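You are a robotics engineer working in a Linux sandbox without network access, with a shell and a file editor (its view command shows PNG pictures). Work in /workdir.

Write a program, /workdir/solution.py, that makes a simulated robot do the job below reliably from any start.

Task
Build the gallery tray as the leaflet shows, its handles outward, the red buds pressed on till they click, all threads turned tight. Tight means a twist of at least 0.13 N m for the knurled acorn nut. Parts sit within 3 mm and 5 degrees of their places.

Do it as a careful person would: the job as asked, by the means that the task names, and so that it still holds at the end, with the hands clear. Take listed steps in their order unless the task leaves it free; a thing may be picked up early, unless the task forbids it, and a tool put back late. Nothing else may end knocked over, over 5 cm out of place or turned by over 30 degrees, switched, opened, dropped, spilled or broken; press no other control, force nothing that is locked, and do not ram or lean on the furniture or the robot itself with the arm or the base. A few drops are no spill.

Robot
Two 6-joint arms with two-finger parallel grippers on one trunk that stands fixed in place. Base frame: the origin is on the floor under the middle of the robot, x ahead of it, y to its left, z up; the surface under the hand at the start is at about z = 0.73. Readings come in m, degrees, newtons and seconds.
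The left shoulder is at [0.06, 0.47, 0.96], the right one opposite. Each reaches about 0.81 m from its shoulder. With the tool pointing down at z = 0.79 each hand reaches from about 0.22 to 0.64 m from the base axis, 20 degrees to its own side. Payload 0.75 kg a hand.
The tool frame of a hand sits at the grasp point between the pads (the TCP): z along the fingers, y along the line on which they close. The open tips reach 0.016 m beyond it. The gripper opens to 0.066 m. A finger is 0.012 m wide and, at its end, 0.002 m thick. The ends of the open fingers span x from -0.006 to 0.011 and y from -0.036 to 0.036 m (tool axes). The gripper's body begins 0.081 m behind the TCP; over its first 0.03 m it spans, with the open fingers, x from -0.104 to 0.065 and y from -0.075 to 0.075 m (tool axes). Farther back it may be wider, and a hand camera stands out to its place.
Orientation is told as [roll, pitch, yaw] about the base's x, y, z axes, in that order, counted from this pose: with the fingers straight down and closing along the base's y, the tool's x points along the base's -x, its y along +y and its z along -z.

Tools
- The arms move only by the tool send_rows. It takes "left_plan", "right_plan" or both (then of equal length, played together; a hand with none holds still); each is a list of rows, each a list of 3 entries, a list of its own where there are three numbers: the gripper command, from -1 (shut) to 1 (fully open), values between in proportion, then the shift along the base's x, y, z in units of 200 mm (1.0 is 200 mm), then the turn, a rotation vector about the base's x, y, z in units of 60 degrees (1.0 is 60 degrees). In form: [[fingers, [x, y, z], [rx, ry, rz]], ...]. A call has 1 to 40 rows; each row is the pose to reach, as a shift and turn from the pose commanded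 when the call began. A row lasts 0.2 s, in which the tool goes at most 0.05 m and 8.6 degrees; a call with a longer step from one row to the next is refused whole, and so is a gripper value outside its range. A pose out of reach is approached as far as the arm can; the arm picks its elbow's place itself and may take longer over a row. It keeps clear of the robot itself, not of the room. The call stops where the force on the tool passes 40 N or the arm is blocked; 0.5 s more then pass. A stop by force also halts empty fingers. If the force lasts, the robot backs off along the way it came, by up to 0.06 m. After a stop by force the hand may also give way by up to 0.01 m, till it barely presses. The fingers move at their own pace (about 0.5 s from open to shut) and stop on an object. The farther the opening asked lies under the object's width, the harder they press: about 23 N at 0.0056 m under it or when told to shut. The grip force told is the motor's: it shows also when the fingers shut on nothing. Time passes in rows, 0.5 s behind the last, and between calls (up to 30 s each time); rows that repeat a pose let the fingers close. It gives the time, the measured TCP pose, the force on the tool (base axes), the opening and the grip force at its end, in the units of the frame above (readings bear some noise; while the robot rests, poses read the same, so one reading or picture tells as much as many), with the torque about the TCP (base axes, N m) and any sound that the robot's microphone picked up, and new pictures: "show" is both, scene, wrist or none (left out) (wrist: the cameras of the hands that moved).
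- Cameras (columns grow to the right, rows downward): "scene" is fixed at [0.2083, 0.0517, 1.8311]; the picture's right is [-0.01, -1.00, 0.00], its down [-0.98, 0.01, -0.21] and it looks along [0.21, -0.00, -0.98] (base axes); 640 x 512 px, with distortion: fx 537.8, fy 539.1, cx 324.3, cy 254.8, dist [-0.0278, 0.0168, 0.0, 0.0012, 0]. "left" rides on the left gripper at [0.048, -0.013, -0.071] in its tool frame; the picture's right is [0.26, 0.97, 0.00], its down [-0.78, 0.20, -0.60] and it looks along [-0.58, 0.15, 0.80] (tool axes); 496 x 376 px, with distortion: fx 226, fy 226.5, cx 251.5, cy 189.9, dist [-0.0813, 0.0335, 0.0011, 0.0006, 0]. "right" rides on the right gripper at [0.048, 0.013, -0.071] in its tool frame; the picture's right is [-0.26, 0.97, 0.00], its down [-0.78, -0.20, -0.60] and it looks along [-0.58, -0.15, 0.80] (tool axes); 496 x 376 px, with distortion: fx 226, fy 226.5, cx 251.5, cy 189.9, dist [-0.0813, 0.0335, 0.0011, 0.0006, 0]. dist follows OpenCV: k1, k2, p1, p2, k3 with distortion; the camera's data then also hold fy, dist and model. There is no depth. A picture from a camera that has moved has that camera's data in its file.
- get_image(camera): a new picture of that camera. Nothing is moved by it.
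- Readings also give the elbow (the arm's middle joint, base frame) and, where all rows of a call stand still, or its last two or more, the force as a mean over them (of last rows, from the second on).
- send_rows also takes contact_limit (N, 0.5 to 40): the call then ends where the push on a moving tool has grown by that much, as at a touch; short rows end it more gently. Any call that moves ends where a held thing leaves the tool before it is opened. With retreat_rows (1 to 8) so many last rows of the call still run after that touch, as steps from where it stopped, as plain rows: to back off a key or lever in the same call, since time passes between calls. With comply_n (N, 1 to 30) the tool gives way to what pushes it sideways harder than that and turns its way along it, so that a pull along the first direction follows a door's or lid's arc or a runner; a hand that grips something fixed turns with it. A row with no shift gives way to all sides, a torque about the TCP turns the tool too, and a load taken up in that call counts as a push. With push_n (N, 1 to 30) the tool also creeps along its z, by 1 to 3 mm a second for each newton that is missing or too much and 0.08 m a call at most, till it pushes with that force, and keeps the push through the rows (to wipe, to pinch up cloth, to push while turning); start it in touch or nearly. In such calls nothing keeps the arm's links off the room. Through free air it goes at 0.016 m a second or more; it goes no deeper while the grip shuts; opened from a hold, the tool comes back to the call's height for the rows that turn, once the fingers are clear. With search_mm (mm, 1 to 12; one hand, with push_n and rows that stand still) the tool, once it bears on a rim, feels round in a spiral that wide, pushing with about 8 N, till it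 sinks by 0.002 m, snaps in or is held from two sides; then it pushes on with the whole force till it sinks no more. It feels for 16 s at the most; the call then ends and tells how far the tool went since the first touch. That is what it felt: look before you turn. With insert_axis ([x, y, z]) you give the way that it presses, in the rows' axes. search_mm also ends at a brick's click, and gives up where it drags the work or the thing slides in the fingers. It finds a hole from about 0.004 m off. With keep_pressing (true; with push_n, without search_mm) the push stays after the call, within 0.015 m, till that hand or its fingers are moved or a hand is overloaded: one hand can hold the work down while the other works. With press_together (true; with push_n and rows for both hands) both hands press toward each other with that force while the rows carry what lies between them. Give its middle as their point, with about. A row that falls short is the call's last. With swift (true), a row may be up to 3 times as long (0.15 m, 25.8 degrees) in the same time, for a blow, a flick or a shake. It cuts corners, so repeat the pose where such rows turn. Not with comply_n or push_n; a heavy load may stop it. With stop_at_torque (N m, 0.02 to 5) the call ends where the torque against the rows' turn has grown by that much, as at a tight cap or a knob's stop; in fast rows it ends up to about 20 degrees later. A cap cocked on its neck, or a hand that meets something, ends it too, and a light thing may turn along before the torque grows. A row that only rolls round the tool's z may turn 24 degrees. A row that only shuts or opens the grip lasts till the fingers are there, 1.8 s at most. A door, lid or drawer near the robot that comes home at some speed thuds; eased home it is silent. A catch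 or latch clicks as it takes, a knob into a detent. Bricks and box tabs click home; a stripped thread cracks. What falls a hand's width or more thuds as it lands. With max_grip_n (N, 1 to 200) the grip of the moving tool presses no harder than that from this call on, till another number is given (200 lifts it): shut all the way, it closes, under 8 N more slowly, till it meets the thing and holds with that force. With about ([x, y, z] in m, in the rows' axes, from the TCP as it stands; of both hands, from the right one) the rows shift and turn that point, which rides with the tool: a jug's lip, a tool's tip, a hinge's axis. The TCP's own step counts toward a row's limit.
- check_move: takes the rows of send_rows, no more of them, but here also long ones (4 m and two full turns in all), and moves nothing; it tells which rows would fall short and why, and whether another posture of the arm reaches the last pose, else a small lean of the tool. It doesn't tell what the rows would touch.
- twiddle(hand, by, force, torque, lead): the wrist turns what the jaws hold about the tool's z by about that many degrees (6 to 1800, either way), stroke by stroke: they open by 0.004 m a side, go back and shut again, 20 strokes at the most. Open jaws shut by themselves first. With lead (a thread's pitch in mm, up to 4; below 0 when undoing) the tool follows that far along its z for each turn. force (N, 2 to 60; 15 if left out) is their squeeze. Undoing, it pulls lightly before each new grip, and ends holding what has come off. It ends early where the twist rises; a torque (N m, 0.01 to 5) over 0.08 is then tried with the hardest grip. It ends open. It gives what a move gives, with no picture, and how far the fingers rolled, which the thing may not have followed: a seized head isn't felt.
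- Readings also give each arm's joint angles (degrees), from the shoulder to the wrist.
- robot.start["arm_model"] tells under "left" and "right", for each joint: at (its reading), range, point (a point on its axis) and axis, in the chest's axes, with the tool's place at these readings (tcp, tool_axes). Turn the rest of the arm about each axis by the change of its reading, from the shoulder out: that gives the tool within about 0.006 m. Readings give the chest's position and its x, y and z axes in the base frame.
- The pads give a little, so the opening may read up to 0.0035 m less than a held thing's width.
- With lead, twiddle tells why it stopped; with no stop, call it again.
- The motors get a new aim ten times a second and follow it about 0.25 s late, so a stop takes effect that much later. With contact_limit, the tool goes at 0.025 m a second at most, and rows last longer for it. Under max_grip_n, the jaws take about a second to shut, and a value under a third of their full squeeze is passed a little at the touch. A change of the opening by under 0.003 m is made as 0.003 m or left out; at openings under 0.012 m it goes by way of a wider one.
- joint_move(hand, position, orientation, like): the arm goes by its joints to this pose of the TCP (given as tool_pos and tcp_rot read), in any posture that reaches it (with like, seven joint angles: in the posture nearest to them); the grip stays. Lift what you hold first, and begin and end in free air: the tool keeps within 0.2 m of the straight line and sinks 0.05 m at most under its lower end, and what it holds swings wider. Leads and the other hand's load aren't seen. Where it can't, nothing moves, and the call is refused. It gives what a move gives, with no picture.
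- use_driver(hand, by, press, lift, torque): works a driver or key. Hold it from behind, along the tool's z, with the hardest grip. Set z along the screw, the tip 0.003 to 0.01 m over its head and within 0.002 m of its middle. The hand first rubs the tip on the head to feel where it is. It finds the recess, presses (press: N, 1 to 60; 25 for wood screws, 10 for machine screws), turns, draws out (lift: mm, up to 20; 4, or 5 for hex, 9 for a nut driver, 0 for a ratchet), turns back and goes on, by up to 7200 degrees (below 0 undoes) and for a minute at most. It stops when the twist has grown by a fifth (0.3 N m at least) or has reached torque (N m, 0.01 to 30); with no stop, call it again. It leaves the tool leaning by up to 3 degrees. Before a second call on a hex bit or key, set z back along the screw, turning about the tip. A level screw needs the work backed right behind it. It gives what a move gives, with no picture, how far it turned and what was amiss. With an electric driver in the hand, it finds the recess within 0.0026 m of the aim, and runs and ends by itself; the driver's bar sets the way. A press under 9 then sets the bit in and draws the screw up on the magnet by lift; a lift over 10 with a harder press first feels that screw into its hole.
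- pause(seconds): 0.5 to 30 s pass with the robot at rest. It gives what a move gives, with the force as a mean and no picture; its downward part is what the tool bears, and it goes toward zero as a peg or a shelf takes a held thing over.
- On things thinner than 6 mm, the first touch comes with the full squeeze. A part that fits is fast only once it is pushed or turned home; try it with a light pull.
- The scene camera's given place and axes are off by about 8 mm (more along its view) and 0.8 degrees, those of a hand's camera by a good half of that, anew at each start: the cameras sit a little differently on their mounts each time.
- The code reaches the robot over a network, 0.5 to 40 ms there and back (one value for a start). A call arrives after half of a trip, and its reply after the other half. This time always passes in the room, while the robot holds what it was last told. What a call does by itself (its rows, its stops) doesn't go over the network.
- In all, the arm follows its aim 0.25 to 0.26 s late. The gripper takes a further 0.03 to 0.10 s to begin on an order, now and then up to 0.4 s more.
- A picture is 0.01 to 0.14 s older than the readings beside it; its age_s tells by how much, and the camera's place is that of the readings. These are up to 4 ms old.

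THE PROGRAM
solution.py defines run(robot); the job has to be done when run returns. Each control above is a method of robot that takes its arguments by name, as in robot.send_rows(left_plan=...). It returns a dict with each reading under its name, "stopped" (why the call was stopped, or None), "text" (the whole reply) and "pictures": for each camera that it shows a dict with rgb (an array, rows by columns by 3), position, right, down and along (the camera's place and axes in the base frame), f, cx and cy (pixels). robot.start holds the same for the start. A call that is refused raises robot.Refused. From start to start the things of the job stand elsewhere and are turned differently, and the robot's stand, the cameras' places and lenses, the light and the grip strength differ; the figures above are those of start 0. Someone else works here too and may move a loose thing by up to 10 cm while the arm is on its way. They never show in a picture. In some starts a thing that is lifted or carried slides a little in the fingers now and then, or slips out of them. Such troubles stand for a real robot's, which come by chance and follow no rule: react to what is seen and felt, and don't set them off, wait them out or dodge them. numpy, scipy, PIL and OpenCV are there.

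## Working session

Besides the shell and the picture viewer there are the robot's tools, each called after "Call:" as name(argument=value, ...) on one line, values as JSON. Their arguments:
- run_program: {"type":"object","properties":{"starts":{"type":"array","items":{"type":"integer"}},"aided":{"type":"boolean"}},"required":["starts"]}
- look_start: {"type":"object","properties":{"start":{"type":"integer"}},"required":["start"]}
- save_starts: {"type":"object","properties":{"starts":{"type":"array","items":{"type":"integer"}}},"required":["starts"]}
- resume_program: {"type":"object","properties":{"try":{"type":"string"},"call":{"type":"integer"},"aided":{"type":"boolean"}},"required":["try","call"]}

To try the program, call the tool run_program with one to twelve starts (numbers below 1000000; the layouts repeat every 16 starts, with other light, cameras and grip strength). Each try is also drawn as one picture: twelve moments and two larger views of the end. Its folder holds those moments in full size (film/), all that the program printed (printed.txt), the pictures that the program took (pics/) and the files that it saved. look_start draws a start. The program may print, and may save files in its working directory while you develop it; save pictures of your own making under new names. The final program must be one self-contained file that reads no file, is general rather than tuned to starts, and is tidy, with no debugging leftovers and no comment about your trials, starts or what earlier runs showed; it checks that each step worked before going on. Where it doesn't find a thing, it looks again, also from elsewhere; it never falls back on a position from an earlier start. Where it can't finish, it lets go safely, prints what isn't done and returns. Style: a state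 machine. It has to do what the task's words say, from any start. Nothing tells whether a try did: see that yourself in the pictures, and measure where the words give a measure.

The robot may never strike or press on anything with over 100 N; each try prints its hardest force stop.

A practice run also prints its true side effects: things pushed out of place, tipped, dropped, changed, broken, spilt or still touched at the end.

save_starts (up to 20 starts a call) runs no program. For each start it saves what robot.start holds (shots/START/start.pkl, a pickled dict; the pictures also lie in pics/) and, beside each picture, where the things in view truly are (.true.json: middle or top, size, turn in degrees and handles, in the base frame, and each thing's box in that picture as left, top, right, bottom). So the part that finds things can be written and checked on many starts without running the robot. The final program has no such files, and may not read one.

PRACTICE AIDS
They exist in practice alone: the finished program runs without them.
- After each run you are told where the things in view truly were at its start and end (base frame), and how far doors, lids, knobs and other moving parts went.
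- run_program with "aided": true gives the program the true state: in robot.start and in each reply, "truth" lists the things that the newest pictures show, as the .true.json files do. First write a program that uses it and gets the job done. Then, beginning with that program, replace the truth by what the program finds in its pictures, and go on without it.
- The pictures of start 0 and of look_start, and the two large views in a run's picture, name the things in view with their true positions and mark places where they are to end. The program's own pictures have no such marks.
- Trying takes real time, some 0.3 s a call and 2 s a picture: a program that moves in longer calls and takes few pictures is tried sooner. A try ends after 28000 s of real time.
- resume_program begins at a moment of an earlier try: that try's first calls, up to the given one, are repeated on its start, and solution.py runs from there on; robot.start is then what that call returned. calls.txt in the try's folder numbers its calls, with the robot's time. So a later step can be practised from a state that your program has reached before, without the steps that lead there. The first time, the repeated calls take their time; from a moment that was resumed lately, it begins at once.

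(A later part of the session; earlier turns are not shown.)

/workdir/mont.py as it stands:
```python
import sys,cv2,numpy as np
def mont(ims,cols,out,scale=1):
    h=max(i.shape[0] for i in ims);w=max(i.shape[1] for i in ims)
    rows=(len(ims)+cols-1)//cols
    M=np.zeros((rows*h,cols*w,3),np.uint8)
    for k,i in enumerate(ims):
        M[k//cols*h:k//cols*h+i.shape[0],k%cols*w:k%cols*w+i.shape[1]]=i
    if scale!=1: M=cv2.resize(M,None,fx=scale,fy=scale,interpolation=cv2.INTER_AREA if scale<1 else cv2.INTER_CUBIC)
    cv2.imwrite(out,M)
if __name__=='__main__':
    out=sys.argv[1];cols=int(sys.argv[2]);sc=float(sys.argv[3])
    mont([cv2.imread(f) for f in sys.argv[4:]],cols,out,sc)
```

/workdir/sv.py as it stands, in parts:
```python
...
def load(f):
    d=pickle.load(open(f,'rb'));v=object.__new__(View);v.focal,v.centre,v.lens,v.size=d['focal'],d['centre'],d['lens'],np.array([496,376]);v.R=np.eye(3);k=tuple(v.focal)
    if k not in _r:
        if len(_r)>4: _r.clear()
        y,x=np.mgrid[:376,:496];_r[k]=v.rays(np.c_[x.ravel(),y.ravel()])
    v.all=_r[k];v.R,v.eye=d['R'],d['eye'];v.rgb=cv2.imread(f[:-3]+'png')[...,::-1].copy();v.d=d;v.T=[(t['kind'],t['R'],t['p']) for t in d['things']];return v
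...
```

Call:
run_program(starts=[32], aided=true)

```text
start 32: the program ran to its end; ended at 43 s after 28 calls; force stops 0; side effects: none; picture: runs/025_start32/film.png
truly, at the start (base frame, m): cast foot frame middle [0.54, 0.045, 0.779], turned -90.0 degrees; chased oblong plate middle [0.54, 0.338, 0.747], turned -90.0 degrees; baluster middle [0.403, 0.175, 0.755], turned -90.0 degrees; baluster middle [0.349, 0.185, 0.755], turned 39.0 degrees; baluster middle [0.427, 0.282, 0.755], turned -90.0 degrees; baluster middle [0.285, 0.18, 0.738], turned 89.0 degrees; baluster middle [0.335, 0.08, 0.755], turned -31.0 degrees; baluster middle [0.349, 0.455, 0.755], turned 113.0 degrees; gallery rail middle [0.54, -0.252, 0.751], turned -90.0 degrees; scroll handle middle [0.372, -0.306, 0.756], turned -90.0 degrees; scroll handle middle [0.372, 0.396, 0.756], turned 90.0 degrees; rosette middle [0.391, -0.095, 0.744], turned -135.0 degrees; rosette middle [0.329, 0.135, 0.744], turned -148.0 degrees; knurled acorn nut middle [0.314, -0.144, 0.749], turned 62.0 degrees; knurled acorn nut middle [0.377, -0.253, 0.749], turned -16.0 degrees; knurled acorn nut middle [0.288, -0.021, 0.739], turned -105.0 degrees
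truly, at the end (base frame, m): cast foot frame middle [0.54, 0.045, 0.779], turned -90.0 degrees; chased oblong plate middle [0.54, 0.338, 0.747], turned -90.0 degrees; baluster middle [0.403, 0.175, 0.755], turned -90.0 degrees; baluster middle [0.349, 0.185, 0.755], turned 39.0 degrees; baluster middle [0.427, 0.282, 0.755], turned -90.0 degrees; baluster middle [0.285, 0.18, 0.738], turned 89.0 degrees; baluster middle [0.335, 0.08, 0.755], turned -31.0 degrees; baluster middle [0.349, 0.455, 0.755], turned 113.0 degrees; gallery rail middle [0.54, -0.252, 0.751], turned -90.0 degrees; scroll handle middle [0.372, -0.306, 0.756], turned -90.0 degrees; scroll handle middle [0.372, 0.396, 0.756], turned 90.0 degrees; rosette middle [0.391, -0.095, 0.744], turned -135.0 degrees; rosette middle [0.329, 0.135, 0.744], turned -148.0 degrees; knurled acorn nut middle [0.314, -0.144, 0.749], turned 62.0 degrees; knurled acorn nut middle [0.377, -0.253, 0.749], turned -16.0 degrees; knurled acorn nut middle [0.288, -0.021, 0.739], turned -105.0 degrees
HALT until
surv@0
state make_room calls 28 sim 43s real 55s cpu 9s setbacks 0
```

```bash
cd /workdir && ./trc runs/025_start32 0 30 150 | grep -v "add\|forget" | head -40; python j1.py 025_start32 0 40
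```

```text
   0    0.0 ===== survey
   0    0.0 survey []
   1    1.7   joint_move left None [0.3297, 0.3382, 0.9747] [0.4, 1.0, 0.0]
   2    3.1   joint_move right None [0.3295, -0.2591, 0.9721] [-1.1, 1.2, -0.2]
   3    4.9   go l 1 [310. 460. 950.] miss [-1.6 -0.3 -4.7] [ 0.   1.2 -0.2]  op66.0 Fz2 q [  2 -15 129   0  68   2]
   4    7.2   go r 1 [450. -60. 960.] miss [ -3.4  -3.  -15.9] [-1.6  1.3 -0.1]  op66.0 Fz-1 q [49 33 65 -8 68 26]
   6    9.1   go r 1 [320. -20. 920.] miss [1.1 3.2 0.2] [0.2 0.  0.2]  op66.0 Fz-2 q [60 36 62  0 81 40]
   8   11.4   go r 1 [ 430. -180.  930.] miss [ 0.4 -2.  -0.3] [ 0.1  0.1 -0.2]  op66.0 Fz-1 q [38 25 80  0 75 43]
  10   15.3   go r 1 [ 500. -200.  930.] miss [-0.5  0.6  0.5] [ 0.3 -0.2  0.1]  op66.0 Fz-1 q [ 32  34  64   0  81 -49]
  12   18.6   go r 1 [ 330. -320.  930.] miss [0.3 2.  2.8] [ 0.3 -0.3 -0.1]  op66.0 Fz-1 q [ 29  -4 120   0  64  24]
  14   21.9   go r 1 [ 470. -320.  950.] miss [-1.2 -1.7 -2.2] [-0.2  0.2 -0.2]  op66.0 Fz-1 q [24 17 89 -8 74 91]
  16   25.0   go r 1 [ 310. -380.  950.] miss [1.1 2.1 1.6] [ 0.5 -0.2 -0.1]  op66.0 Fz1 q [ 20 -13 126   0  67  20]
  17   28.2   go l 1 [450. 140. 960.] miss [-1.6  2.8 -5.2] [0.6 0.4 0.4]  op66.0 Fz-2 q [42 20 84 -6 59 20]
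  19   30.1   go l 1 [320. 100. 920.] miss [ 2.4 -3.7  2.3] [-0.7 -0.1 -0.3]  op66.0 Fz1 q [55 22 86  0 71 34]
  21   32.4   go l 1 [430. 260. 930.] miss [-1.4  0.3 -0.1] [0.4 0.1 0.2]  op66.0 Fz0 q [30 17 93  0 71 35]
  23   36.1   go l 1 [500. 280. 930.] miss [-2.2  0.7 -2.1] [-0.   0.1  0.6]  op66.0 Fz-1 q [ 23  26  78   0  76 -56]
  25   39.4   go l 1 [330. 400. 930.] miss [ 2.8 -0.2  4. ] [-0.4 -0.5 -0. ]  op66.0 Fz0 q [ 14  -9 125   0  63   9]
  27   42.7   go l 1 [470. 400. 950.] miss [-1.9 -1.4 -3.6] [ 0.1  0.6 -0. ]  op66.0 Fz-1 q [14 13 95 -8 71 81]
  28   42.7   look r 5 plat:0.98/81 rail:0.96/461 fram:0.91/547 | frame[-0.5  2.   0.2]t0/0
  28   42.7   look r 7 plat:0.83/23 rail:0.97/179 fram:0.90/507 | frame[-0.5  1.8  0.1]t0/0
  28   42.7   look r 9 rail:0.98/435 fram:0.92/218 nut:0.42/39X | frame[-0.5  1.9  0.1]t0/0
  28   42.7   look r 11 fing*:0.40/51X rail:1.00/435 fram:0.75/458 | frame[-0.5  1.8  0.1]t0/0
  28   42.7   look r 13 rail:0.99/285 fram:0.72/18 | frame[-0.5  1.7  0. ]t0/0
  28   42.7   look r 15 rail:1.00/327 | 
  28   42.7   look l 18 plat:0.97/202 rail:0.94/124 fram:0.94/581 | frame[-0.5  1.7  0. ]t0/0
  28   42.7   look l 20 plat:0.87/109 rail:0.87/53 fram:0.87/503 nut:0.28/46X | frame[-0.5  1.9  0. ]t0/0
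  28   42.7   look l 22 plat:0.95/346 fram:0.94/213 | frame[-0.5  1.9 -0. ]t0/0
  28   42.7   look l 24 plat:0.95/302/s17 fram:0.79/483/s15 | frame[-0.5  2.  -0. ]t0/0
  28   42.7   look l 26 plat:0.71/226 | 
  28   42.7   look l 28 plat:0.79/239 | 
  28   42.7 search [[474.   47.6 740. ]]
  28   42.7 search -> True
3  6 dcmd [-23.73  -7.59  13.59  -0.00  -5.94 -23.77] dq [-23.66  -7.56  13.51  -0.03  -5.86 -23.87] c-q [ -0.36  -1.13   0.18  -0.05  -0.17  -0.17]
17 13 dcmd [ 40.58  36.66 -46.40  -6.38  -8.31  18.22] dq [ 39.94  35.82 -44.94  -6.46  -8.41  17.97] c-q [  0.28  -0.30  -1.28   0.03  -0.07   0.09]
19  6 dcmd [ 12.63   1.55   3.24   6.92  12.27  14.82] dq [ 12.49   1.94   1.61   6.80  12.19  14.25] c-q [  0.43  -0.68   0.34   0.15   0.01   0.66]
21  8 dcmd [-25.81  -6.85   7.34  -0.88  -1.09  -0.06] dq [-25.00  -5.84   7.51  -0.69  -0.84   0.72] c-q [ -0.38  -1.69   0.17  -0.05  -0.25  -0.11]
23 15 dcmd [ -6.41  11.32 -16.77   0.55   5.75 -91.62] dq [ -6.42   9.86 -15.13   0.39   5.11 -91.13] c-q [ -0.38  -0.23  -1.47   0.12   0.40  -0.60]
25 13 dcmd [ -8.81 -36.34  48.70   0.00 -12.69  66.32] dq [ -9.14 -35.72  47.40   0.26 -12.38  65.12] c-q [ -0.05  -0.85  -0.17  -0.14   0.09   0.60]
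27 13 dcmd [ -0.77  22.77 -30.99  -8.59   7.57  72.05] dq [ -0.51  22.30 -29.98  -8.65   7.50  72.28] c-q [ -0.31  -0.38  -1.18  -0.08   0.16   0.37]
```

```bash
cd /workdir && echo '{"setbacks":5,"seconds":600}' > cfg.json
```

```text
(no output)
```

Call:
run_program(starts=[48,49,50,52,54,60], aided=true)

```text
start 48: the program ran to its end; ended at 589 s after 243 calls; force stops 0; side effects: none; picture: runs/026_start48/film.png
truly, at the start (base frame, m): cast foot frame middle [0.54, 0.045, 0.779], turned -90.0 degrees; chased oblong plate middle [0.54, 0.338, 0.747], turned -90.0 degrees; baluster middle [0.403, 0.175, 0.755], turned -90.0 degrees; baluster middle [0.349, 0.185, 0.755], turned 39.0 degrees; baluster middle [0.427, 0.282, 0.755], turned -90.0 degrees; baluster middle [0.285, 0.18, 0.738], turned 89.0 degrees; baluster middle [0.335, 0.08, 0.755], turned -31.0 degrees; baluster middle [0.349, 0.455, 0.755], turned 113.0 degrees; gallery rail middle [0.54, -0.252, 0.751], turned -90.0 degrees; scroll handle middle [0.372, -0.306, 0.756], turned -90.0 degrees; scroll handle middle [0.372, 0.396, 0.756], turned 90.0 degrees; rosette middle [0.391, -0.095, 0.744], turned -135.0 degrees; rosette middle [0.329, 0.135, 0.744], turned -148.0 degrees; knurled acorn nut middle [0.314, -0.144, 0.749], turned 62.0 degrees; knurled acorn nut middle [0.377, -0.252, 0.749], turned -16.0 degrees; knurled acorn nut middle [0.288, -0.021, 0.739], turned -105.0 degrees
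truly, at the end (base frame, m): cast foot frame middle [0.54, 0.045, 0.779], turned -90.0 degrees; chased oblong plate middle [0.535, 0.339, 0.761], turned -87.0 degrees; baluster middle [0.403, 0.175, 0.755], turned -90.0 degrees; baluster middle [0.349, 0.185, 0.755], turned 39.0 degrees; baluster middle [0.436, 0.282, 0.757], turned -89.0 degrees; baluster middle [0.285, 0.18, 0.738], turned 89.0 degrees; baluster middle [0.335, 0.08, 0.755], turned -31.0 degrees; baluster middle [0.349, 0.455, 0.755], turned 113.0 degrees; gallery rail middle [0.54, -0.252, 0.751], turned -90.0 degrees; scroll handle middle [0.372, -0.306, 0.756], turned -90.0 degrees; scroll handle middle [0.372, 0.396, 0.756], turned 90.0 degrees; rosette middle [0.391, -0.095, 0.744], turned -135.0 degrees; rosette middle [0.329, 0.135, 0.744], turned -148.0 degrees; knurled acorn nut middle [0.314, -0.144, 0.749], turned 62.0 degrees; knurled acorn nut middle [0.377, -0.252, 0.749], turned -15.0 degrees; knurled acorn nut middle [0.288, -0.021, 0.739], turned -105.0 degrees
Setback in step "survey": stopped in row 4 (left hand): the arm was blocked (hand on something outside); the commanded pose is now the measured one.
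  (call 69)
Setback in step "survey": stopped in row 5 (left hand): the arm was blocked (hand on something outside); the commanded pose is now the measured one.
  (call 136)
Setback in step "plate": stopped in row 6 (left hand): the held thing left the tool; the commanded pose is now the measured one.
  (call 221)
Setback in step "plate": the frame is not where it was.
  (call 230)
Setback in step "plate": the fingers did not close on the plate.
  (call 241)
HALT setbacks
surv@0 surv@71 surv@138 make@206 plat@208 plat@225 plat@232
state plate calls 243 sim 588s real 763s cpu 149s setbacks 5

start 49: the program ran to its end; ended at 141 s after 93 calls; force stops 0; side effects: none; picture: runs/026_start49/film.png
truly, at the start (base frame, m): cast foot frame middle [0.54, 0.045, 0.779], turned -90.0 degrees; chased oblong plate middle [0.562, 0.33, 0.747], turned -88.0 degrees; baluster middle [0.403, 0.175, 0.755], turned -90.0 degrees; baluster middle [0.358, 0.268, 0.755], turned 39.0 degrees; baluster middle [0.375, 0.376, 0.755], turned 28.0 degrees; baluster middle [0.326, 0.023, 0.755], turned 138.0 degrees; baluster middle [0.312, -0.062, 0.755], turned 3.0 degrees; baluster middle [0.296, 0.297, 0.745], turned -90.0 degrees; gallery rail middle [0.54, -0.252, 0.751], turned -90.0 degrees; scroll handle middle [0.372, -0.306, 0.756], turned -90.0 degrees; scroll handle middle [0.398, 0.486, 0.756], turned 20.0 degrees; rosette middle [0.366, -0.08, 0.744], turned -59.0 degrees; rosette middle [0.319, 0.078, 0.744], turned -180.0 degrees; knurled acorn nut middle [0.335, -0.021, 0.749], turned -178.0 degrees; knurled acorn nut middle [0.419, -0.236, 0.749], turned -102.0 degrees; knurled acorn nut middle [0.396, -0.144, 0.749], turned -3.0 degrees
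truly, at the end (base frame, m): cast foot frame middle [0.54, 0.045, 0.779], turned -90.0 degrees; chased oblong plate middle [0.56, 0.339, 0.747], turned -85.0 degrees; baluster middle [0.403, 0.175, 0.755], turned -90.0 degrees; baluster middle [0.358, 0.268, 0.755], turned 39.0 degrees; baluster middle [0.326, 0.023, 0.755], turned 138.0 degrees; baluster middle [0.312, -0.062, 0.755], turned 3.0 degrees; baluster middle [0.296, 0.297, 0.745], turned -90.0 degrees; gallery rail middle [0.54, -0.252, 0.751], turned -90.0 degrees; scroll handle middle [0.372, -0.306, 0.756], turned -90.0 degrees; scroll handle middle [0.399, 0.486, 0.756], turned 20.0 degrees; rosette middle [0.366, -0.08, 0.744], turned -59.0 degrees; rosette middle [0.319, 0.078, 0.744], turned -180.0 degrees; knurled acorn nut middle [0.335, -0.018, 0.749], turned 92.0 degrees; knurled acorn nut middle [0.422, -0.236, 0.749], turned -13.0 degrees; knurled acorn nut middle [0.396, -0.141, 0.749], turned 87.0 degrees; knurled acorn nut middle [0.345, -0.2, 0.752], turned -90.0 degrees
Setback in step "plate": the plate cannot be brought to its seat.
  (call 38)
Setback in step "plate": the fingers did not close on the plate.
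  (call 53)
Setback in step "plate": the fingers did not close on the plate.
  (call 63)
Setback in step "plate": stopped in row 7 (left hand): the held thing left the tool; the commanded pose is now the measured one.
  (call 74)
Setback in step "plate": the plate cannot be brought to its seat.
  (call 87)
HALT setbacks
surv@0 make@28 plat@28 plat@44 plat@55 plat@65 plat@76
state plate calls 93 sim 142s real 206s cpu 12s setbacks 5

start 50: the program ran to its end; ended at 602 s after 276 calls; force stops 3, the hardest at 47 N; side effects: none; picture: runs/026_start50/film.png
truly, at the start (base frame, m): cast foot frame middle [0.565, 0.08, 0.774], turned -10.0 degrees; chased oblong plate middle [0.587, 0.439, 0.747], turned -73.0 degrees; baluster middle [0.37, 0.226, 0.755], turned -164.0 degrees; baluster middle [0.324, 0.13, 0.755], turned 64.0 degrees; baluster middle [0.339, 0.327, 0.755], turned 180.0 degrees; baluster middle [0.441, 0.248, 0.755], turned 119.0 degrees; baluster middle [0.326, 0.271, 0.755], turned -47.0 degrees; baluster middle [0.418, 0.37, 0.755], turned 51.0 degrees; gallery rail middle [0.54, -0.202, 0.751], turned -90.0 degrees; scroll handle middle [0.403, -0.304, 0.756], turned 5.0 degrees; scroll handle middle [0.347, 0.477, 0.756], turned -57.0 degrees; rosette middle [0.403, -0.04, 0.744], turned -90.0 degrees; rosette middle [0.295, 0.066, 0.734], turned 126.0 degrees; knurled acorn nut middle [0.403, -0.095, 0.752], turned -90.0 degrees; knurled acorn nut middle [0.4, -0.204, 0.749], turned 176.0 degrees; knurled acorn nut middle [0.345, -0.095, 0.752], turned -90.0 degrees
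truly, at the end (base frame, m): cast foot frame middle [0.499, 0.121, 0.779], turned 85.0 degrees; chased oblong plate middle [0.526, 0.109, 0.825], turned -94.0 degrees; baluster middle [0.37, 0.226, 0.755], turned -164.0 degrees; baluster middle [0.324, 0.13, 0.755], turned 64.0 degrees; baluster middle [0.339, 0.327, 0.755], turned 180.0 degrees; baluster middle [0.37, 0.269, 0.755], turned 104.0 degrees; baluster middle [0.326, 0.271, 0.755], turned -47.0 degrees; baluster middle [0.351, 0.392, 0.755], turned 36.0 degrees; gallery rail middle [0.54, -0.202, 0.751], turned -90.0 degrees; scroll handle middle [0.403, -0.304, 0.756], turned 5.0 degrees; scroll handle middle [0.347, 0.477, 0.756], turned -57.0 degrees; rosette middle [0.403, -0.04, 0.744], turned -90.0 degrees; rosette middle [0.295, 0.066, 0.734], turned 126.0 degrees; knurled acorn nut middle [0.403, -0.095, 0.752], turned -90.0 degrees; knurled acorn nut middle [0.4, -0.201, 0.749], turned 87.0 degrees; knurled acorn nut middle [0.345, -0.095, 0.752], turned -90.0 degrees
Setback in step "make_room": stopped in row 6 (left hand): the arm was blocked; the commanded pose is now the measured one.
  (call 108)
Setback in step "make_room": the frame is not where it was.
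  (call 115)
Setback in step "plate": the frame is not where it was.
  (call 160)
Setback while freeing the hands: stopped in row 12 (left hand): the force on the tool passed its limit at 41 N (the readings are from after the stop); the commanded pose is now the measured one.
Setback while freeing the hands: stopped in row 13 (left hand): the force on the tool passed its limit at 47 N (the readings are from after the stop); the commanded pose is now the measured one.
HALT time
surv@0 make@69 make@84 make@98 make@113 make@117 make@141 plat@141 plat@169
state plate calls 276 sim 602s real 808s cpu 110s setbacks 3

start 52: the program ran to its end; ended at 558 s after 400 calls; force stops 0; side effects: none; picture: runs/026_start52/film.png
truly, at the start (base frame, m): cast foot frame middle [0.54, 0.095, 0.779], turned -90.0 degrees; chased oblong plate middle [0.54, 0.388, 0.747], turned -90.0 degrees; baluster middle [0.403, 0.225, 0.755], turned -90.0 degrees; baluster middle [0.325, 0.241, 0.755], turned -26.0 degrees; baluster middle [0.352, 0.344, 0.755], turned 171.0 degrees; baluster middle [0.301, 0.059, 0.745], turned -31.0 degrees; baluster middle [0.298, 0.189, 0.745], turned 63.0 degrees; baluster middle [0.39, 0.381, 0.755], turned -179.0 degrees; gallery rail middle [0.54, -0.202, 0.751], turned -90.0 degrees; scroll handle middle [0.375, -0.297, 0.756], turned 179.0 degrees; scroll handle middle [0.341, 0.496, 0.756], turned -35.0 degrees; rosette middle [0.403, -0.04, 0.744], turned -90.0 degrees; rosette middle [0.305, -0.048, 0.741], turned 116.0 degrees; knurled acorn nut middle [0.33, 0.001, 0.749], turned 119.0 degrees; knurled acorn nut middle [0.381, -0.198, 0.749], turned 134.0 degrees; knurled acorn nut middle [0.289, -0.131, 0.739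], turned -108.0 degrees
truly, at the end (base frame, m): cast foot frame middle [0.551, 0.379, 0.779], turned -92.0 degrees; chased oblong plate middle [0.55, 0.378, 0.769], turned -92.0 degrees; baluster middle [0.501, 0.269, 0.78], turned -85.0 degrees; baluster middle [0.6, 0.49, 0.78], turned -23.0 degrees; baluster middle [0.51, 0.493, 0.78], turned -170.0 degrees; baluster middle [0.622, 0.377, 0.78], turned 157.0 degrees; baluster middle [0.591, 0.265, 0.78], turned -126.0 degrees; baluster middle [0.479, 0.382, 0.78], turned -172.0 degrees; gallery rail middle [0.55, 0.38, 0.799], turned -92.0 degrees; scroll handle middle [0.375, -0.297, 0.756], turned 179.0 degrees; scroll handle middle [0.342, 0.496, 0.756], turned -36.0 degrees; rosette middle [0.353, 0.268, 0.744], turned -114.0 degrees; rosette middle [0.305, -0.048, 0.741], turned 116.0 degrees; knurled acorn nut middle [0.332, 0.002, 0.749], turned 30.0 degrees; knurled acorn nut middle [0.383, -0.196, 0.749], turned 45.0 degrees; knurled acorn nut middle [0.289, -0.131, 0.739], turned -108.0 degrees
Setback in step "baluster": stopped in row 5 (left hand): the held thing left the tool; the commanded pose is now the measured one.
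  (call 135)
Setback in step "baluster": the baluster is not where it was.
  (call 261)
Setback in step "rail": there is no place for the bud.
  (call 315)
Setback in step "rail": the frame is not where it was.
  (call 371)
Setback in step "rail": the fingers did not close on the rail.
  (call 398)
HALT setbacks
surv@0 make@28 plat@28 draw@108 draw@128 balu@128 balu@137 balu@157 balu@178 balu@196 balu@216 balu@257 balu@263 balu@285 rail@285 rail@301 rail@319 rail@336 rail@373 balu@385 rail@385
state rail calls 400 sim 558s real 1103s cpu 50s setbacks 5

start 54: the program ran to its end; ended at 226 s after 145 calls; force stops 0; side effects: none; picture: runs/026_start54/film.png
truly, at the start (base frame, m): cast foot frame middle [0.54, 0.045, 0.779], turned -90.0 degrees; chased oblong plate middle [0.585, 0.34, 0.747], turned -96.0 degrees; baluster middle [0.431, 0.169, 0.755], turned -75.0 degrees; baluster middle [0.325, 0.02, 0.755], turned 102.0 degrees; baluster middle [0.418, 0.48, 0.755], turned -27.0 degrees; baluster middle [0.346, 0.155, 0.755], turned 82.0 degrees; baluster middle [0.344, 0.207, 0.755], turned -179.0 degrees; baluster middle [0.451, 0.334, 0.755], turned -46.0 degrees; gallery rail middle [0.54, -0.252, 0.751], turned -90.0 degrees; scroll handle middle [0.389, -0.335, 0.756], turned -54.0 degrees; scroll handle middle [0.351, 0.328, 0.756], turned -145.0 degrees; rosette middle [0.403, -0.09, 0.744], turned -90.0 degrees; rosette middle [0.305, 0.19, 0.741], turned 36.0 degrees; knurled acorn nut middle [0.273, -0.121, 0.739], turned 109.0 degrees; knurled acorn nut middle [0.425, -0.2, 0.749], turned 140.0 degrees; knurled acorn nut middle [0.295, -0.157, 0.739], turned -178.0 degrees
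truly, at the end (base frame, m): cast foot frame middle [0.54, 0.045, 0.779], turned -90.0 degrees; chased oblong plate middle [0.576, 0.352, 0.747], turned -93.0 degrees; baluster middle [0.325, 0.02, 0.755], turned 102.0 degrees; baluster middle [0.371, 0.422, 0.755], turned -41.0 degrees; baluster middle [0.346, 0.155, 0.755], turned 82.0 degrees; baluster middle [0.344, 0.207, 0.755], turned -179.0 degrees; gallery rail middle [0.54, -0.252, 0.751], turned -90.0 degrees; scroll handle middle [0.389, -0.335, 0.756], turned -54.0 degrees; scroll handle middle [0.351, 0.328, 0.756], turned -145.0 degrees; rosette middle [0.403, -0.09, 0.744], turned -90.0 degrees; rosette middle [0.305, 0.19, 0.741], turned 35.0 degrees; knurled acorn nut middle [0.273, -0.121, 0.739], turned 109.0 degrees; knurled acorn nut middle [0.427, -0.198, 0.749], turned 54.0 degrees; knurled acorn nut middle [0.295, -0.157, 0.739], turned -177.0 degrees; knurled acorn nut middle [0.353, -0.222, 0.749], turned 43.0 degrees; enamel bud middle [0.273, 0.113, 0.738], turned -68.0 degrees
Setback in step "plate": the plate cannot be brought to its seat.
  (call 80)
Setback in step "plate": the plate cannot be brought to its seat.
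  (call 97)
Setback in step "plate": stopped in row 9 (left hand): the held thing left the tool; the commanded pose is now the measured one.
  (call 112)
Setback in step "plate": the plate cannot be brought to its seat.
  (call 127)
Setback in step "plate": stopped in row 9 (left hand): the held thing left the tool; the commanded pose is now the measured one.
  (call 143)
HALT setbacks
surv@0 make@28 make@43 make@55 make@69 plat@69 plat@86 plat@103 plat@114 plat@133
state plate calls 145 sim 226s real 348s cpu 16s setbacks 5

start 60: the program ran to its end; ended at 447 s after 209 calls; force stops 0; side effects: none; picture: runs/026_start60/film.png
truly, at the start (base frame, m): cast foot frame middle [0.54, 0.095, 0.779], turned -90.0 degrees; chased oblong plate middle [0.593, 0.451, 0.747], turned -6.0 degrees; baluster middle [0.403, 0.225, 0.755], turned -90.0 degrees; baluster middle [0.488, 0.309, 0.755], turned -38.0 degrees; baluster middle [0.349, 0.371, 0.755], turned 48.0 degrees; baluster middle [0.536, 0.29, 0.755], turned 144.0 degrees; baluster middle [0.296, 0.132, 0.745], turned 119.0 degrees; baluster middle [0.383, 0.334, 0.755], turned 94.0 degrees; gallery rail middle [0.54, -0.202, 0.751], turned -90.0 degrees; scroll handle middle [0.372, -0.256, 0.756], turned -90.0 degrees; scroll handle middle [0.323, 0.479, 0.756], turned 152.0 degrees; rosette middle [0.403, -0.04, 0.744], turned -90.0 degrees; rosette middle [0.291, 0.086, 0.734], turned 146.0 degrees; knurled acorn nut middle [0.332, 0.03, 0.749], turned -102.0 degrees; knurled acorn nut middle [0.39, -0.308, 0.749], turned -85.0 degrees; knurled acorn nut middle [0.341, -0.076, 0.749], turned 88.0 degrees
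truly, at the end (base frame, m): cast foot frame middle [0.543, 0.094, 0.779], turned -89.0 degrees; chased oblong plate middle [0.544, 0.093, 0.769], turned -89.0 degrees; baluster middle [0.403, 0.225, 0.755], turned -90.0 degrees; baluster middle [0.351, 0.269, 0.755], turned -68.0 degrees; baluster middle [0.349, 0.371, 0.755], turned 48.0 degrees; baluster middle [0.393, 0.412, 0.755], turned 117.0 degrees; baluster middle [0.296, 0.132, 0.745], turned 119.0 degrees; baluster middle [0.383, 0.334, 0.755], turned 94.0 degrees; gallery rail middle [0.54, -0.202, 0.751], turned -90.0 degrees; scroll handle middle [0.372, -0.256, 0.756], turned -90.0 degrees; scroll handle middle [0.324, 0.479, 0.756], turned 152.0 degrees; rosette middle [0.403, -0.04, 0.744], turned -90.0 degrees; rosette middle [0.291, 0.086, 0.734], turned 146.0 degrees; knurled acorn nut middle [0.335, 0.03, 0.749], turned -13.0 degrees; knurled acorn nut middle [0.392, -0.308, 0.749], turned 4.0 degrees; knurled acorn nut middle [0.344, -0.076, 0.749], turned -1.0 degrees
Setback in step "plate": the frame is not where it was.
  (call 78)
Giving up: no loose frame is to be found.
  (call 206)
Not done: 1 x plate, 6 x baluster, 1 x rail, 2 x handle, 4 x nut, 2 x rosette, 2 x bud
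surv@0 make@28 make@43 make@58 plat@58 plat@84
state plate calls 209 sim 447s real 589s cpu 73s setbacks 2
```

```bash
cd /workdir && ./trc runs/026_start48 26 71 170 | head -90
```

```text
  27   42.4   go l 1 [470. 400. 950.] miss [-5.1  0.1 -2.8] [-0.2  0.3 -0.1]  op65.9 Fz-2 q [13 12 97 -8 70 81]
  28   42.4   add plate@[548 339 740] t0
  28   42.4   add rail@[ 542 -252  740] t0
  28   42.4   add frame@[542  45 740] t0
  28   42.4   add handle@[374 381 740] t0
  28   42.4   add handle@[ 371 -291  740] t0
  28   42.4   look r 5 plat:0.95/78 rail:0.92/451 fram:0.94/536 | frame[-1.1  1.3  0.3]t0/0
  28   42.4   add baluster@[269 181 739] t88
  28   42.4   add baluster@[348 188 740] t2
  28   42.4   add baluster@[334  81 740] t1
  28   42.4   add nut@[290  -8 739] t87
  28   42.4   add nut@[ 380 -240  748] t91
  28   42.4   add rosette@[328 138 739] t3
  28   42.4   add rosette@[390 -94 740] t3
  28   42.4   add bud@[337   7 748] t90
  28   42.4   add bud@[372  -9 748] t87
  28   42.4   look r 7 plat:0.82/21 rail:0.92/159 fram:0.92/497 | frame[-1.2  1.4  0.3]t0/0
  28   42.4   add nut@[ 335 -362  755] t113
  28   42.4   look r 9 rail:0.97/439 fram:0.93/208 nut:0.48/46X | frame[-1.2  1.4  0.2]t0/0
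  28   42.4   add nut@[ 303 -134  754] t126
  28   42.4   look r 11 rail:1.00/430 fram:0.72/456 | frame[-1.2  1.3  0.2]t0/0
  28   42.4   look r 13 rail:0.97/282 nut:0.47/39X nut:0.26/50X | 
  28   42.4   look r 15 rail:1.00/320 | 
  28   42.4   look l 18 plat:0.96/198 rail:0.45/140X fram:0.46/574X | frame[-1.2  1.3  0.1]t0/0
  28   42.4   forget [baluster@[269 180 739]]
  28   42.4   forget [baluster@[334  82 740]]
  28   42.4   forget [rosette@[328 137 740]]
  28   42.4   add baluster@[427 283 741] t3
  28   42.4   look l 20 plat:0.89/126 rail:0.26/40X fram:0.33/446X balu:0.00/32X balu:0.31/41X balu:0.20/41X nut:0.25/45X rose:0.16/41X | frame[-1.2  1.3  0.1]t0/0
  28   42.4   forget [baluster@[427 283 740]]
  28   42.4   add baluster@[350 456 740] t2
  28   42.4   add rosette@[428 288 744] t25
  28   42.4   look l 22 plat:0.76/339 fram:0.47/257X balu:0.00/41X | frame[-1.1  1.1  0.1]t0/0
  28   42.4   look l 24 fing*:0.49/48X plat:0.83/296 fram:0.22/466X balu:0.40/43X rose:0.06/44X | frame[-1.   1.1  0.1]t0/0
  28   42.4   look l 26 plat:0.84/219 fram:0.00/12X hand:0.38/155X balu:0.38/28X | frame[-1.1  1.1  0.1]t0/0
  28   42.4   look l 28 plat:0.65/244 hand:0.31/144X | 
  28   42.4 search [[472.8  47.2 740. ]]
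  29   54.3   go l 1 [535.2 102.9 872.8] miss [-1.6  1.6 -7.5] [0.3 0.8 0.2]  op65.9 Fz0 q [ 30  45  61  25  59 130]
  30   54.3   forget [rosette@[390 -93 740]]
  30   54.3   forget [rosette@[428 289 744]]
  30   54.3   look l 30 mat:0.05/32X plat:0.75/195 fram:0.54/626/s33 rose:0.00/51X bud:0.05/31X bud:0.48/22X rose:0.00/37X | frame[-1.   1.2  0. ]t0/0
  31   59.9   go l 1 [525.8 -11.5 854.5] miss [ 1.6 -1.9 -0.9] [ 0.2 -0.3 -0. ]  op65.9 Fz1 q [ 47  52  56 -16  39  33]
  32   59.9   look l 32 rail:0.53/329 fram:0.51/508 | frame[-1.   1.2  0. ]t0/0
  33   65.3   go l 1 [596.6 233.2 872.7] miss [1.3 1.1 4. ] [ 0.2 -0.3  0.3]  op65.9 Fz-2 q [ 15  45  60  28  65 115]
  34   65.3   look l 34 mat:0.16/48X plat:0.73/307 fram:0.39/457X hand:0.27/67X | frame[-0.9  1.2  0. ]t0/0
  35   68.7   go l 1 [274.5  24.8 883. ] miss [-0.1 -1.8  0.1] [-0.2  0.1 -0.1]  op65.9 Fz-1 q [57 33 77 18 73 86]
  36   68.7   look l 36 plat:0.81/126/s16 rail:0.00/14X fram:0.58/342/s27 balu:0.12/34X nut:0.42/33X nut:0.06/59X | frame[-0.8  1.2  0.1]t0/0
  37   71.2   go l 1 [290.6 207.2 883. ] miss [-1.  -0.6  2.5] [-0.4 -0.5  0.1]  op65.9 Fz-1 q [ 41  11 111  16  65  54]
  38   71.2   forget [frame@[539  46 740]]
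  38   71.2   look l 38 plat:0.61/270 fram:0.10/89X balu:0.31/40X bud:0.15/46X | frame[-0.8  1.2  0.1]t0/0
  39   77.3   go l 1 [653.8 179.5 872.6] miss [ -4.    3.3 -11.3] [ 0.8  0.9 -0.3]  op65.9 Fz0 q [ 21  59  35  15  66 157]
  40   77.3   add baluster@[424 284 740] t2
  40   77.3   look l 40 mat:0.00/63X plat:0.85/243/s21 | 
  41   83.5   go l 1 [310. 460. 950.] miss [ 9.1 -0.7 10.5] [-0.1 -1.2  0.4]  op65.9 Fz1 q [  1 -15 126   5  70   4]
  42   88.5   go r 1 [ 647.  -175.   879.9] miss [ -1.6  -3.  -12.5] [-0.7  1.   0.3]  op65.9 Fz-0 q [ 24  54  43   9  61 156]
  43   88.5   add rosette@[389 -94 740] t1
  43   88.5   look r 43 rail:0.92/565 | 
  43   88.5   forget [frame@[538  47 740]]
  43   88.5   forget [frame@[538  47 740]]
  43   88.5   forget [frame@[538  47 740]]
  44   94.0   go r 1 [ 264.  -172.7  888.9] miss [1.2 1.3 3.6] [ 0.6 -0.7 -0.4]  op65.9 Fz-0 q [ 49   7 115  14  56  87]
  45   94.0   look r 45 fing*:0.21/52X rail:0.97/244 nut:0.42/35X bud:0.46/40X nut:0.28/42X | 
  45   94.0   forget [frame@[541  46 740]]
  45   94.0   forget [frame@[541  46 740]]
  45   94.0   forget [frame@[541  47 740]]
  46   98.5   go r 1 [ 310. -380.  950.] miss [ 2.4 -1.6  1.6] [-0.  -0.3 -0.1]  op65.9 Fz-0 q [ 19 -14 126   0  67  19]
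  47  103.0   go l 1 [651.1 359.1 872.7] miss [-1.1 -0.2 -7.8] [-0.1  0.9  0. ]  op65.9 Fz1 q [  2  49  54  27  67 118]
  48  103.0   look l 48 mat:0.09/43X plat:0.78/490 hand:0.10/20X | 
  48  103.0   forget [frame@[540  47 740]]
  48  103.0   forget [frame@[540  47 740]]
  48  103.0   forget [frame@[540  47 740]]
  49  109.5   go l 1 [310. 460. 950.] miss [-1.   2.4  3.8] [ 0. -1. -0.]  op65.9 Fz1 q [  0 -16 128   5  69   3]
  50  114.1   go r 1 [ 646.  -332.8  879.8] miss [-4.1  2.6 -5.8] [-0.1  1.   0.4]  op65.9 Fz0 q [  7  45  59  22  63 119]
  51  114.1   look r 51 rail:0.94/618 hand:0.41/64X | 
  51  114.1   forget [frame@[540  47 740]]
  51  114.1   forget [frame@[540  47 740]]
  51  114.1   forget [frame@[540  47 740]]
  52  120.4   go r 1 [ 310. -380.  950.] miss [2.3 0.5 2.6] [ 0.3 -0.9 -0. ]  op65.9 Fz1 q [ 20 -14 126   0  66  20]
  53  125.4   go l 1 [653.6 383.9 872.7] miss [ -3.7  -1.8 -10.1] [0.3 1.2 0.1]  op65.9 Fz0 q [  14   50   53  -19   69 -111]
  54  125.4   look l 54 plat:0.71/439 balu:0.34/38X | 
  54  125.4   forget [frame@[540  47 740]]
  54  125.4   forget [frame@[540  47 740]]
  55  130.4   go l 1 [272.5 417.9 883.1] miss [ 5.3 -3.1  6.3] [-0.7 -1.4  0.1]  op65.9 Fz-1 q [ 19  -8 135  -4  63 -33]
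  56  130.4   forget [handle@[373 386 739]]
  56  130.4   look l 56 fing*:0.43/50X plat:0.66/183/s20 fram:0.61/147 hand:0.07/129X balu:0.25/40X balu:0.40/25X | frame[0.7 2.2 0. ]t0/0
  56  130.4   add handle@[545 330 740] t0
  56  130.4   forget [handle@[545 330 740]]
  57  133.9   go l 1 [475.2 509.4 883.1] miss [-4.1  0.8 -6.9] [-0.   0.7  0. ]  op65.9 Fz-0 q [ -2  22  97  -8  67 -68]
  58  133.9   look l 58 plat:0.82/324 fram:0.49/132X balu:0.37/52X | frame[0.6 2.1 0. ]t0/0
  58  133.9   add handle@[548 330 740] t0
```

```bash
cd /workdir && M=oc python sv.py 026_start48 5 7 18 20 22 26
```

```text
(no output)
```

View /workdir/v/m.png

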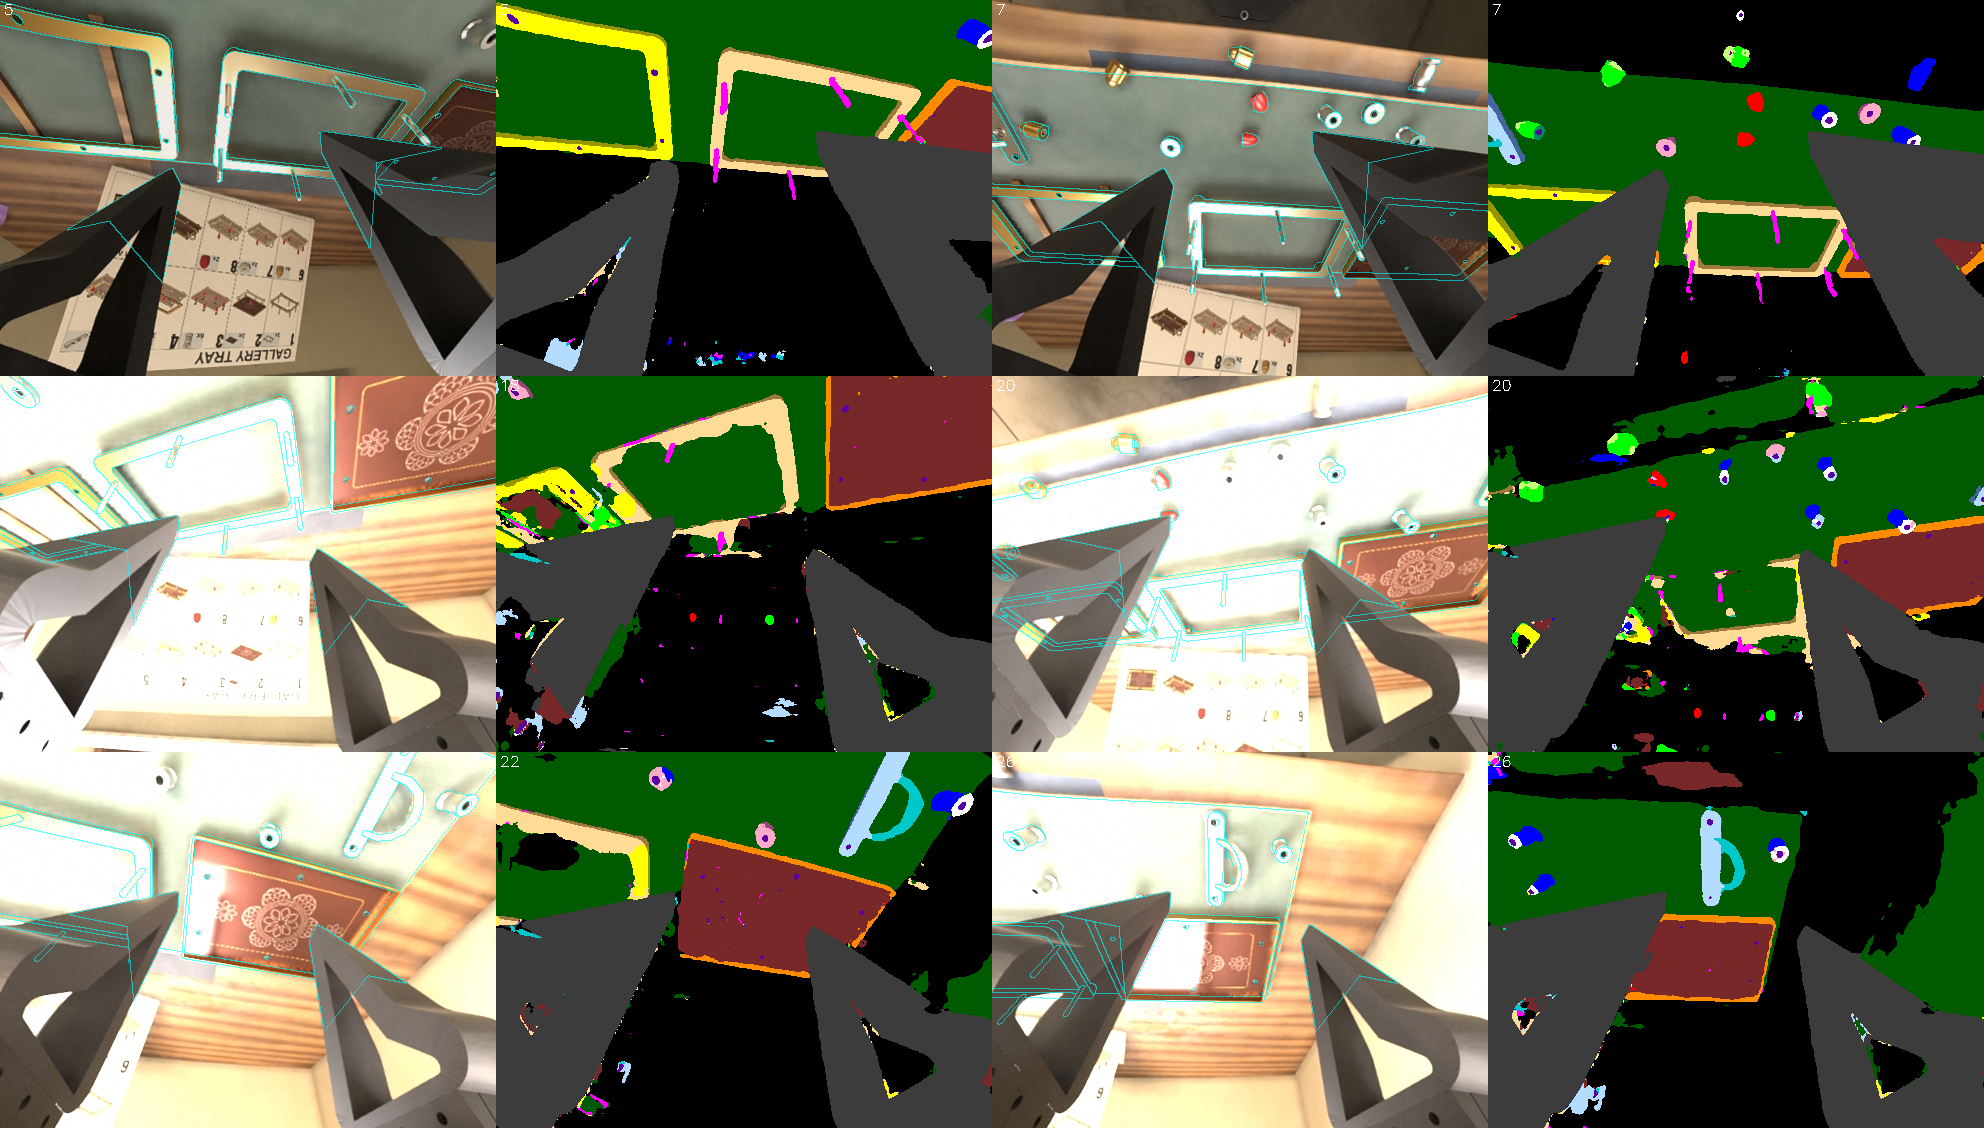

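```bash
cd /workdir && ls runs/026_start48/pics | head -5; ls shots | wc -l; python - <<'E'
import glob,cv2,numpy as np,pickle
for r in sorted(glob.glob('runs/026*')):
    o={'left':[],'right':[]}
    for f in sorted(glob.glob(r+'/snap/*.pkl'))[:60]:
        d=pickle.load(open(f,'rb'));im=cv2.imread(f[:-3]+'png');o[d['side']].append(int(im.mean()))
    print(r,o['left'][:40],o['right'][:12])
for s in sorted(glob.glob('shots/*'),key=lambda s:int(s[6:])):
    d=pickle.load(open(s+'/start.pkl','rb'));print(s[6:],[ (int(d['pictures'][k]['rgb'].mean()),round((d['pictures'][k]['rgb'].min(2)>245).mean(),2)) for k in('left','right','scene')],end='; ')
E
```

```text
000_left.json
000_left.png
000_right.json
000_right.png
000_scene.json
16
runs/026_start48 [195, 196, 187, 171, 184, 174, 204, 195, 176, 173, 163, 177, 168, 154, 162, 170, 158, 186, 194, 181, 181, 185, 177, 202, 209, 181, 170, 161, 153, 183, 162] [96, 102, 100, 104, 96, 87, 94, 80, 99, 85, 91, 86]
runs/026_start49 [109, 93, 91, 88, 86, 77, 70, 77, 72, 71, 78, 74, 75, 70] [106, 110, 112, 97, 106, 91]
runs/026_start50 [112, 115, 104, 103, 104, 91, 108, 98, 98, 82, 102, 84, 79, 87, 94, 90, 90, 92, 86, 98, 90, 103, 100, 99, 109, 102, 104, 92, 95, 106, 81, 77, 75, 94, 90, 102, 97, 93, 92, 98] [121, 108, 113, 113, 113, 113, 90, 94, 103, 94, 113, 110]
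runs/026_start52 [99, 102, 76, 84, 91, 79, 66, 71, 62, 73, 67, 76, 76, 74, 77, 71, 74, 71, 74, 82, 71, 70, 69, 75, 72, 78, 72, 76, 73, 74, 82, 81, 79, 70, 68, 68] [106, 109, 106, 105, 110, 94, 95, 98, 92, 99, 92, 93]
runs/026_start54 [95, 100, 80, 80, 81, 78, 72, 69, 79, 73, 78, 77, 62, 76, 71, 65, 65, 71, 65, 72, 72] [106, 99, 97, 94, 91, 91]
runs/026_start60 [97, 91, 83, 95, 89, 90, 67, 80, 75, 78, 64, 74, 79, 85, 80, 76, 73, 86, 82, 98, 84, 75, 85, 80, 82, 72, 95, 86, 95, 73, 82, 89, 92, 93, 90, 90, 91, 90, 86, 80] [104, 102, 108, 104, 104, 96, 97, 102, 98, 104, 113, 110]
0 [(97, np.float64(0.01)), (87, np.float64(0.0)), (101, np.float64(0.01))]; 1 [(100, np.float64(0.02)), (103, np.float64(0.0)), (112, np.float64(0.01))]; 2 [(91, np.float64(0.0)), (99, np.float64(0.0)), (95, np.float64(0.0))]; 3 [(103, np.float64(0.01)), (93, np.float64(0.0)), (91, np.float64(0.0))]; 4 [(113, np.float64(0.04)), (101, np.float64(0.0)), (104, np.float64(0.0))]; 5 [(90, np.float64(0.0)), (84, np.float64(0.0)), (98, np.float64(0.0))]; 6 [(114, np.float64(0.04)), (98, np.float64(0.0)), (104, np.float64(0.0))]; 7 [(98, np.float64(0.01)), (112, np.float64(0.04)), (108, np.float64(0.0))]; 8 [(113, np.float64(0.0)), (111, np.float64(0.0)), (120, np.float64(0.02))]; 9 [(118, np.float64(0.01)), (120, np.float64(0.01)), (110, np.float64(0.0))]; 10 [(105, np.float64(0.05)), (93, np.float64(0.0)), (95, np.float64(0.0))]; 11 [(127, np.float64(0.07)), (112, np.float64(0.02)), (121, np.float64(0.04))]; 12 [(100, np.float64(0.0)), (103, np.float64(0.0)), (99, np.float64(0.0))]; 13 [(118, np.float64(0.01)), (126, np.float64(0.01)), (114, np.float64(0.0))]; 14 [(106, np.float64(0.0)), (106, np.float64(0.01)), (110, np.float64(0.01))]; 15 [(118, np.float64(0.0)), (109, np.float64(0.0)), (124, np.float64(0.0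))]; 
```

```bash
cd /workdir && python - <<'E'
import cv2,numpy as np,mont,glob
ims=[cv2.imread('runs/026_start48/pics/000_left.png'),cv2.imread('runs/026_start48/pics/000_right.png'),cv2.resize(cv2.imread('runs/026_start48/pics/000_scene.png'),(496,376))]
mont.mont(ims,3,'v/m.png')
E
cat runs/026_start48/pics/000_left.json | tr -d '\n ' | cut -c1-700
```

```text
{"position":[0.2765,0.1301,1.1298],"right":[-0.2532,0.9672,0.0208],"down":[0.785,0.1928,0.5888],"along":[0.5654,0.1654,-0.8081],"f":226.0,"cx":251.5,"cy":189.9,"fy":226.5,"dist":[-0.0813,0.0335,0.0011,0.0006,0],"model":"radial","age_s":0.04}
```

Call:
save_starts(starts=[100,101,102,103,104,105,106,107,108,109,110,111,112,113,114,115,116,117,118,119])

```text
shots/100: start.pkl, pics/000_scene.true.json, pics/000_right.true.json, pics/000_left.true.json
shots/101: start.pkl, pics/000_scene.true.json, pics/000_right.true.json, pics/000_left.true.json
shots/102: start.pkl, pics/000_scene.true.json, pics/000_right.true.json, pics/000_left.true.json
shots/103: start.pkl, pics/000_scene.true.json, pics/000_right.true.json, pics/000_left.true.json
shots/104: start.pkl, pics/000_scene.true.json, pics/000_right.true.json, pics/000_left.true.json
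shots/105: start.pkl, pics/000_scene.true.json, pics/000_right.true.json, pics/000_left.true.json
shots/106: start.pkl, pics/000_scene.true.json, pics/000_right.true.json, pics/000_left.true.json
shots/107: start.pkl, pics/000_scene.true.json, pics/000_right.true.json, pics/000_left.true.json
shots/108: start.pkl, pics/000_scene.true.json, pics/000_right.true.json, pics/000_left.true.json
shots/109: start.pkl, pics/000_scene.true.json, pics/000_right.true.json, pics/000_left.true.json
shots/110: start.pkl, pics/000_scene.true.json, pics/000_right.true.json, pics/000_left.true.json
shots/111: start.pkl, pics/000_scene.true.json, pics/000_right.true.json, pics/000_left.true.json
shots/112: start.pkl, pics/000_scene.true.json, pics/000_right.true.json, pics/000_left.true.json
shots/113: start.pkl, pics/000_scene.true.json, pics/000_right.true.json, pics/000_left.true.json
shots/114: start.pkl, pics/000_scene.true.json, pics/000_right.true.json, pics/000_left.true.json
shots/115: start.pkl, pics/000_scene.true.json, pics/000_right.true.json, pics/000_left.true.json
shots/116: start.pkl, pics/000_scene.true.json, pics/000_right.true.json, pics/000_left.true.json
shots/117: start.pkl, pics/000_scene.true.json, pics/000_right.true.json, pics/000_left.true.json
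shots/118: start.pkl, pics/000_scene.true.json, pics/000_right.true.json, pics/000_left.true.json
shots/119: start.pkl, pics/000_scene.true.json, pics/000_right.true.json, pics/000_left.true.json
```

View /workdir/v/m.png

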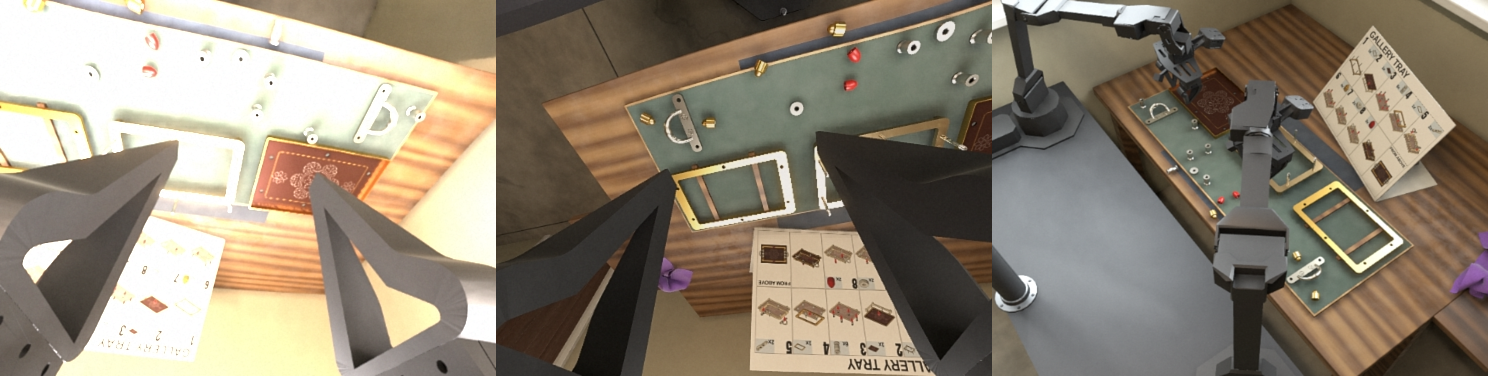

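```bash
cd /workdir && cat > ex.py <<'E'
import glob,cv2,numpy as np,pickle,sys
for s in sorted(glob.glob('shots/*'),key=lambda s:int(s[6:])):
    if int(s[6:])<int(sys.argv[1]): continue
    d=pickle.load(open(s+'/start.pkl','rb'));print(s[6:],*[int(d['pictures'][k]['rgb'].mean()) for k in('left','right')],end='; ')
E
python ex.py 100
```

```text
100 97 94; 101 112 99; 102 110 93; 103 78 98; 104 103 96; 105 76 107; 106 99 97; 107 79 90; 108 101 90; 109 94 101; 110 109 112; 111 118 104; 112 94 103; 113 113 117; 114 80 79; 115 123 120; 116 106 105; 117 87 88; 118 107 92; 119 96 85; 
```

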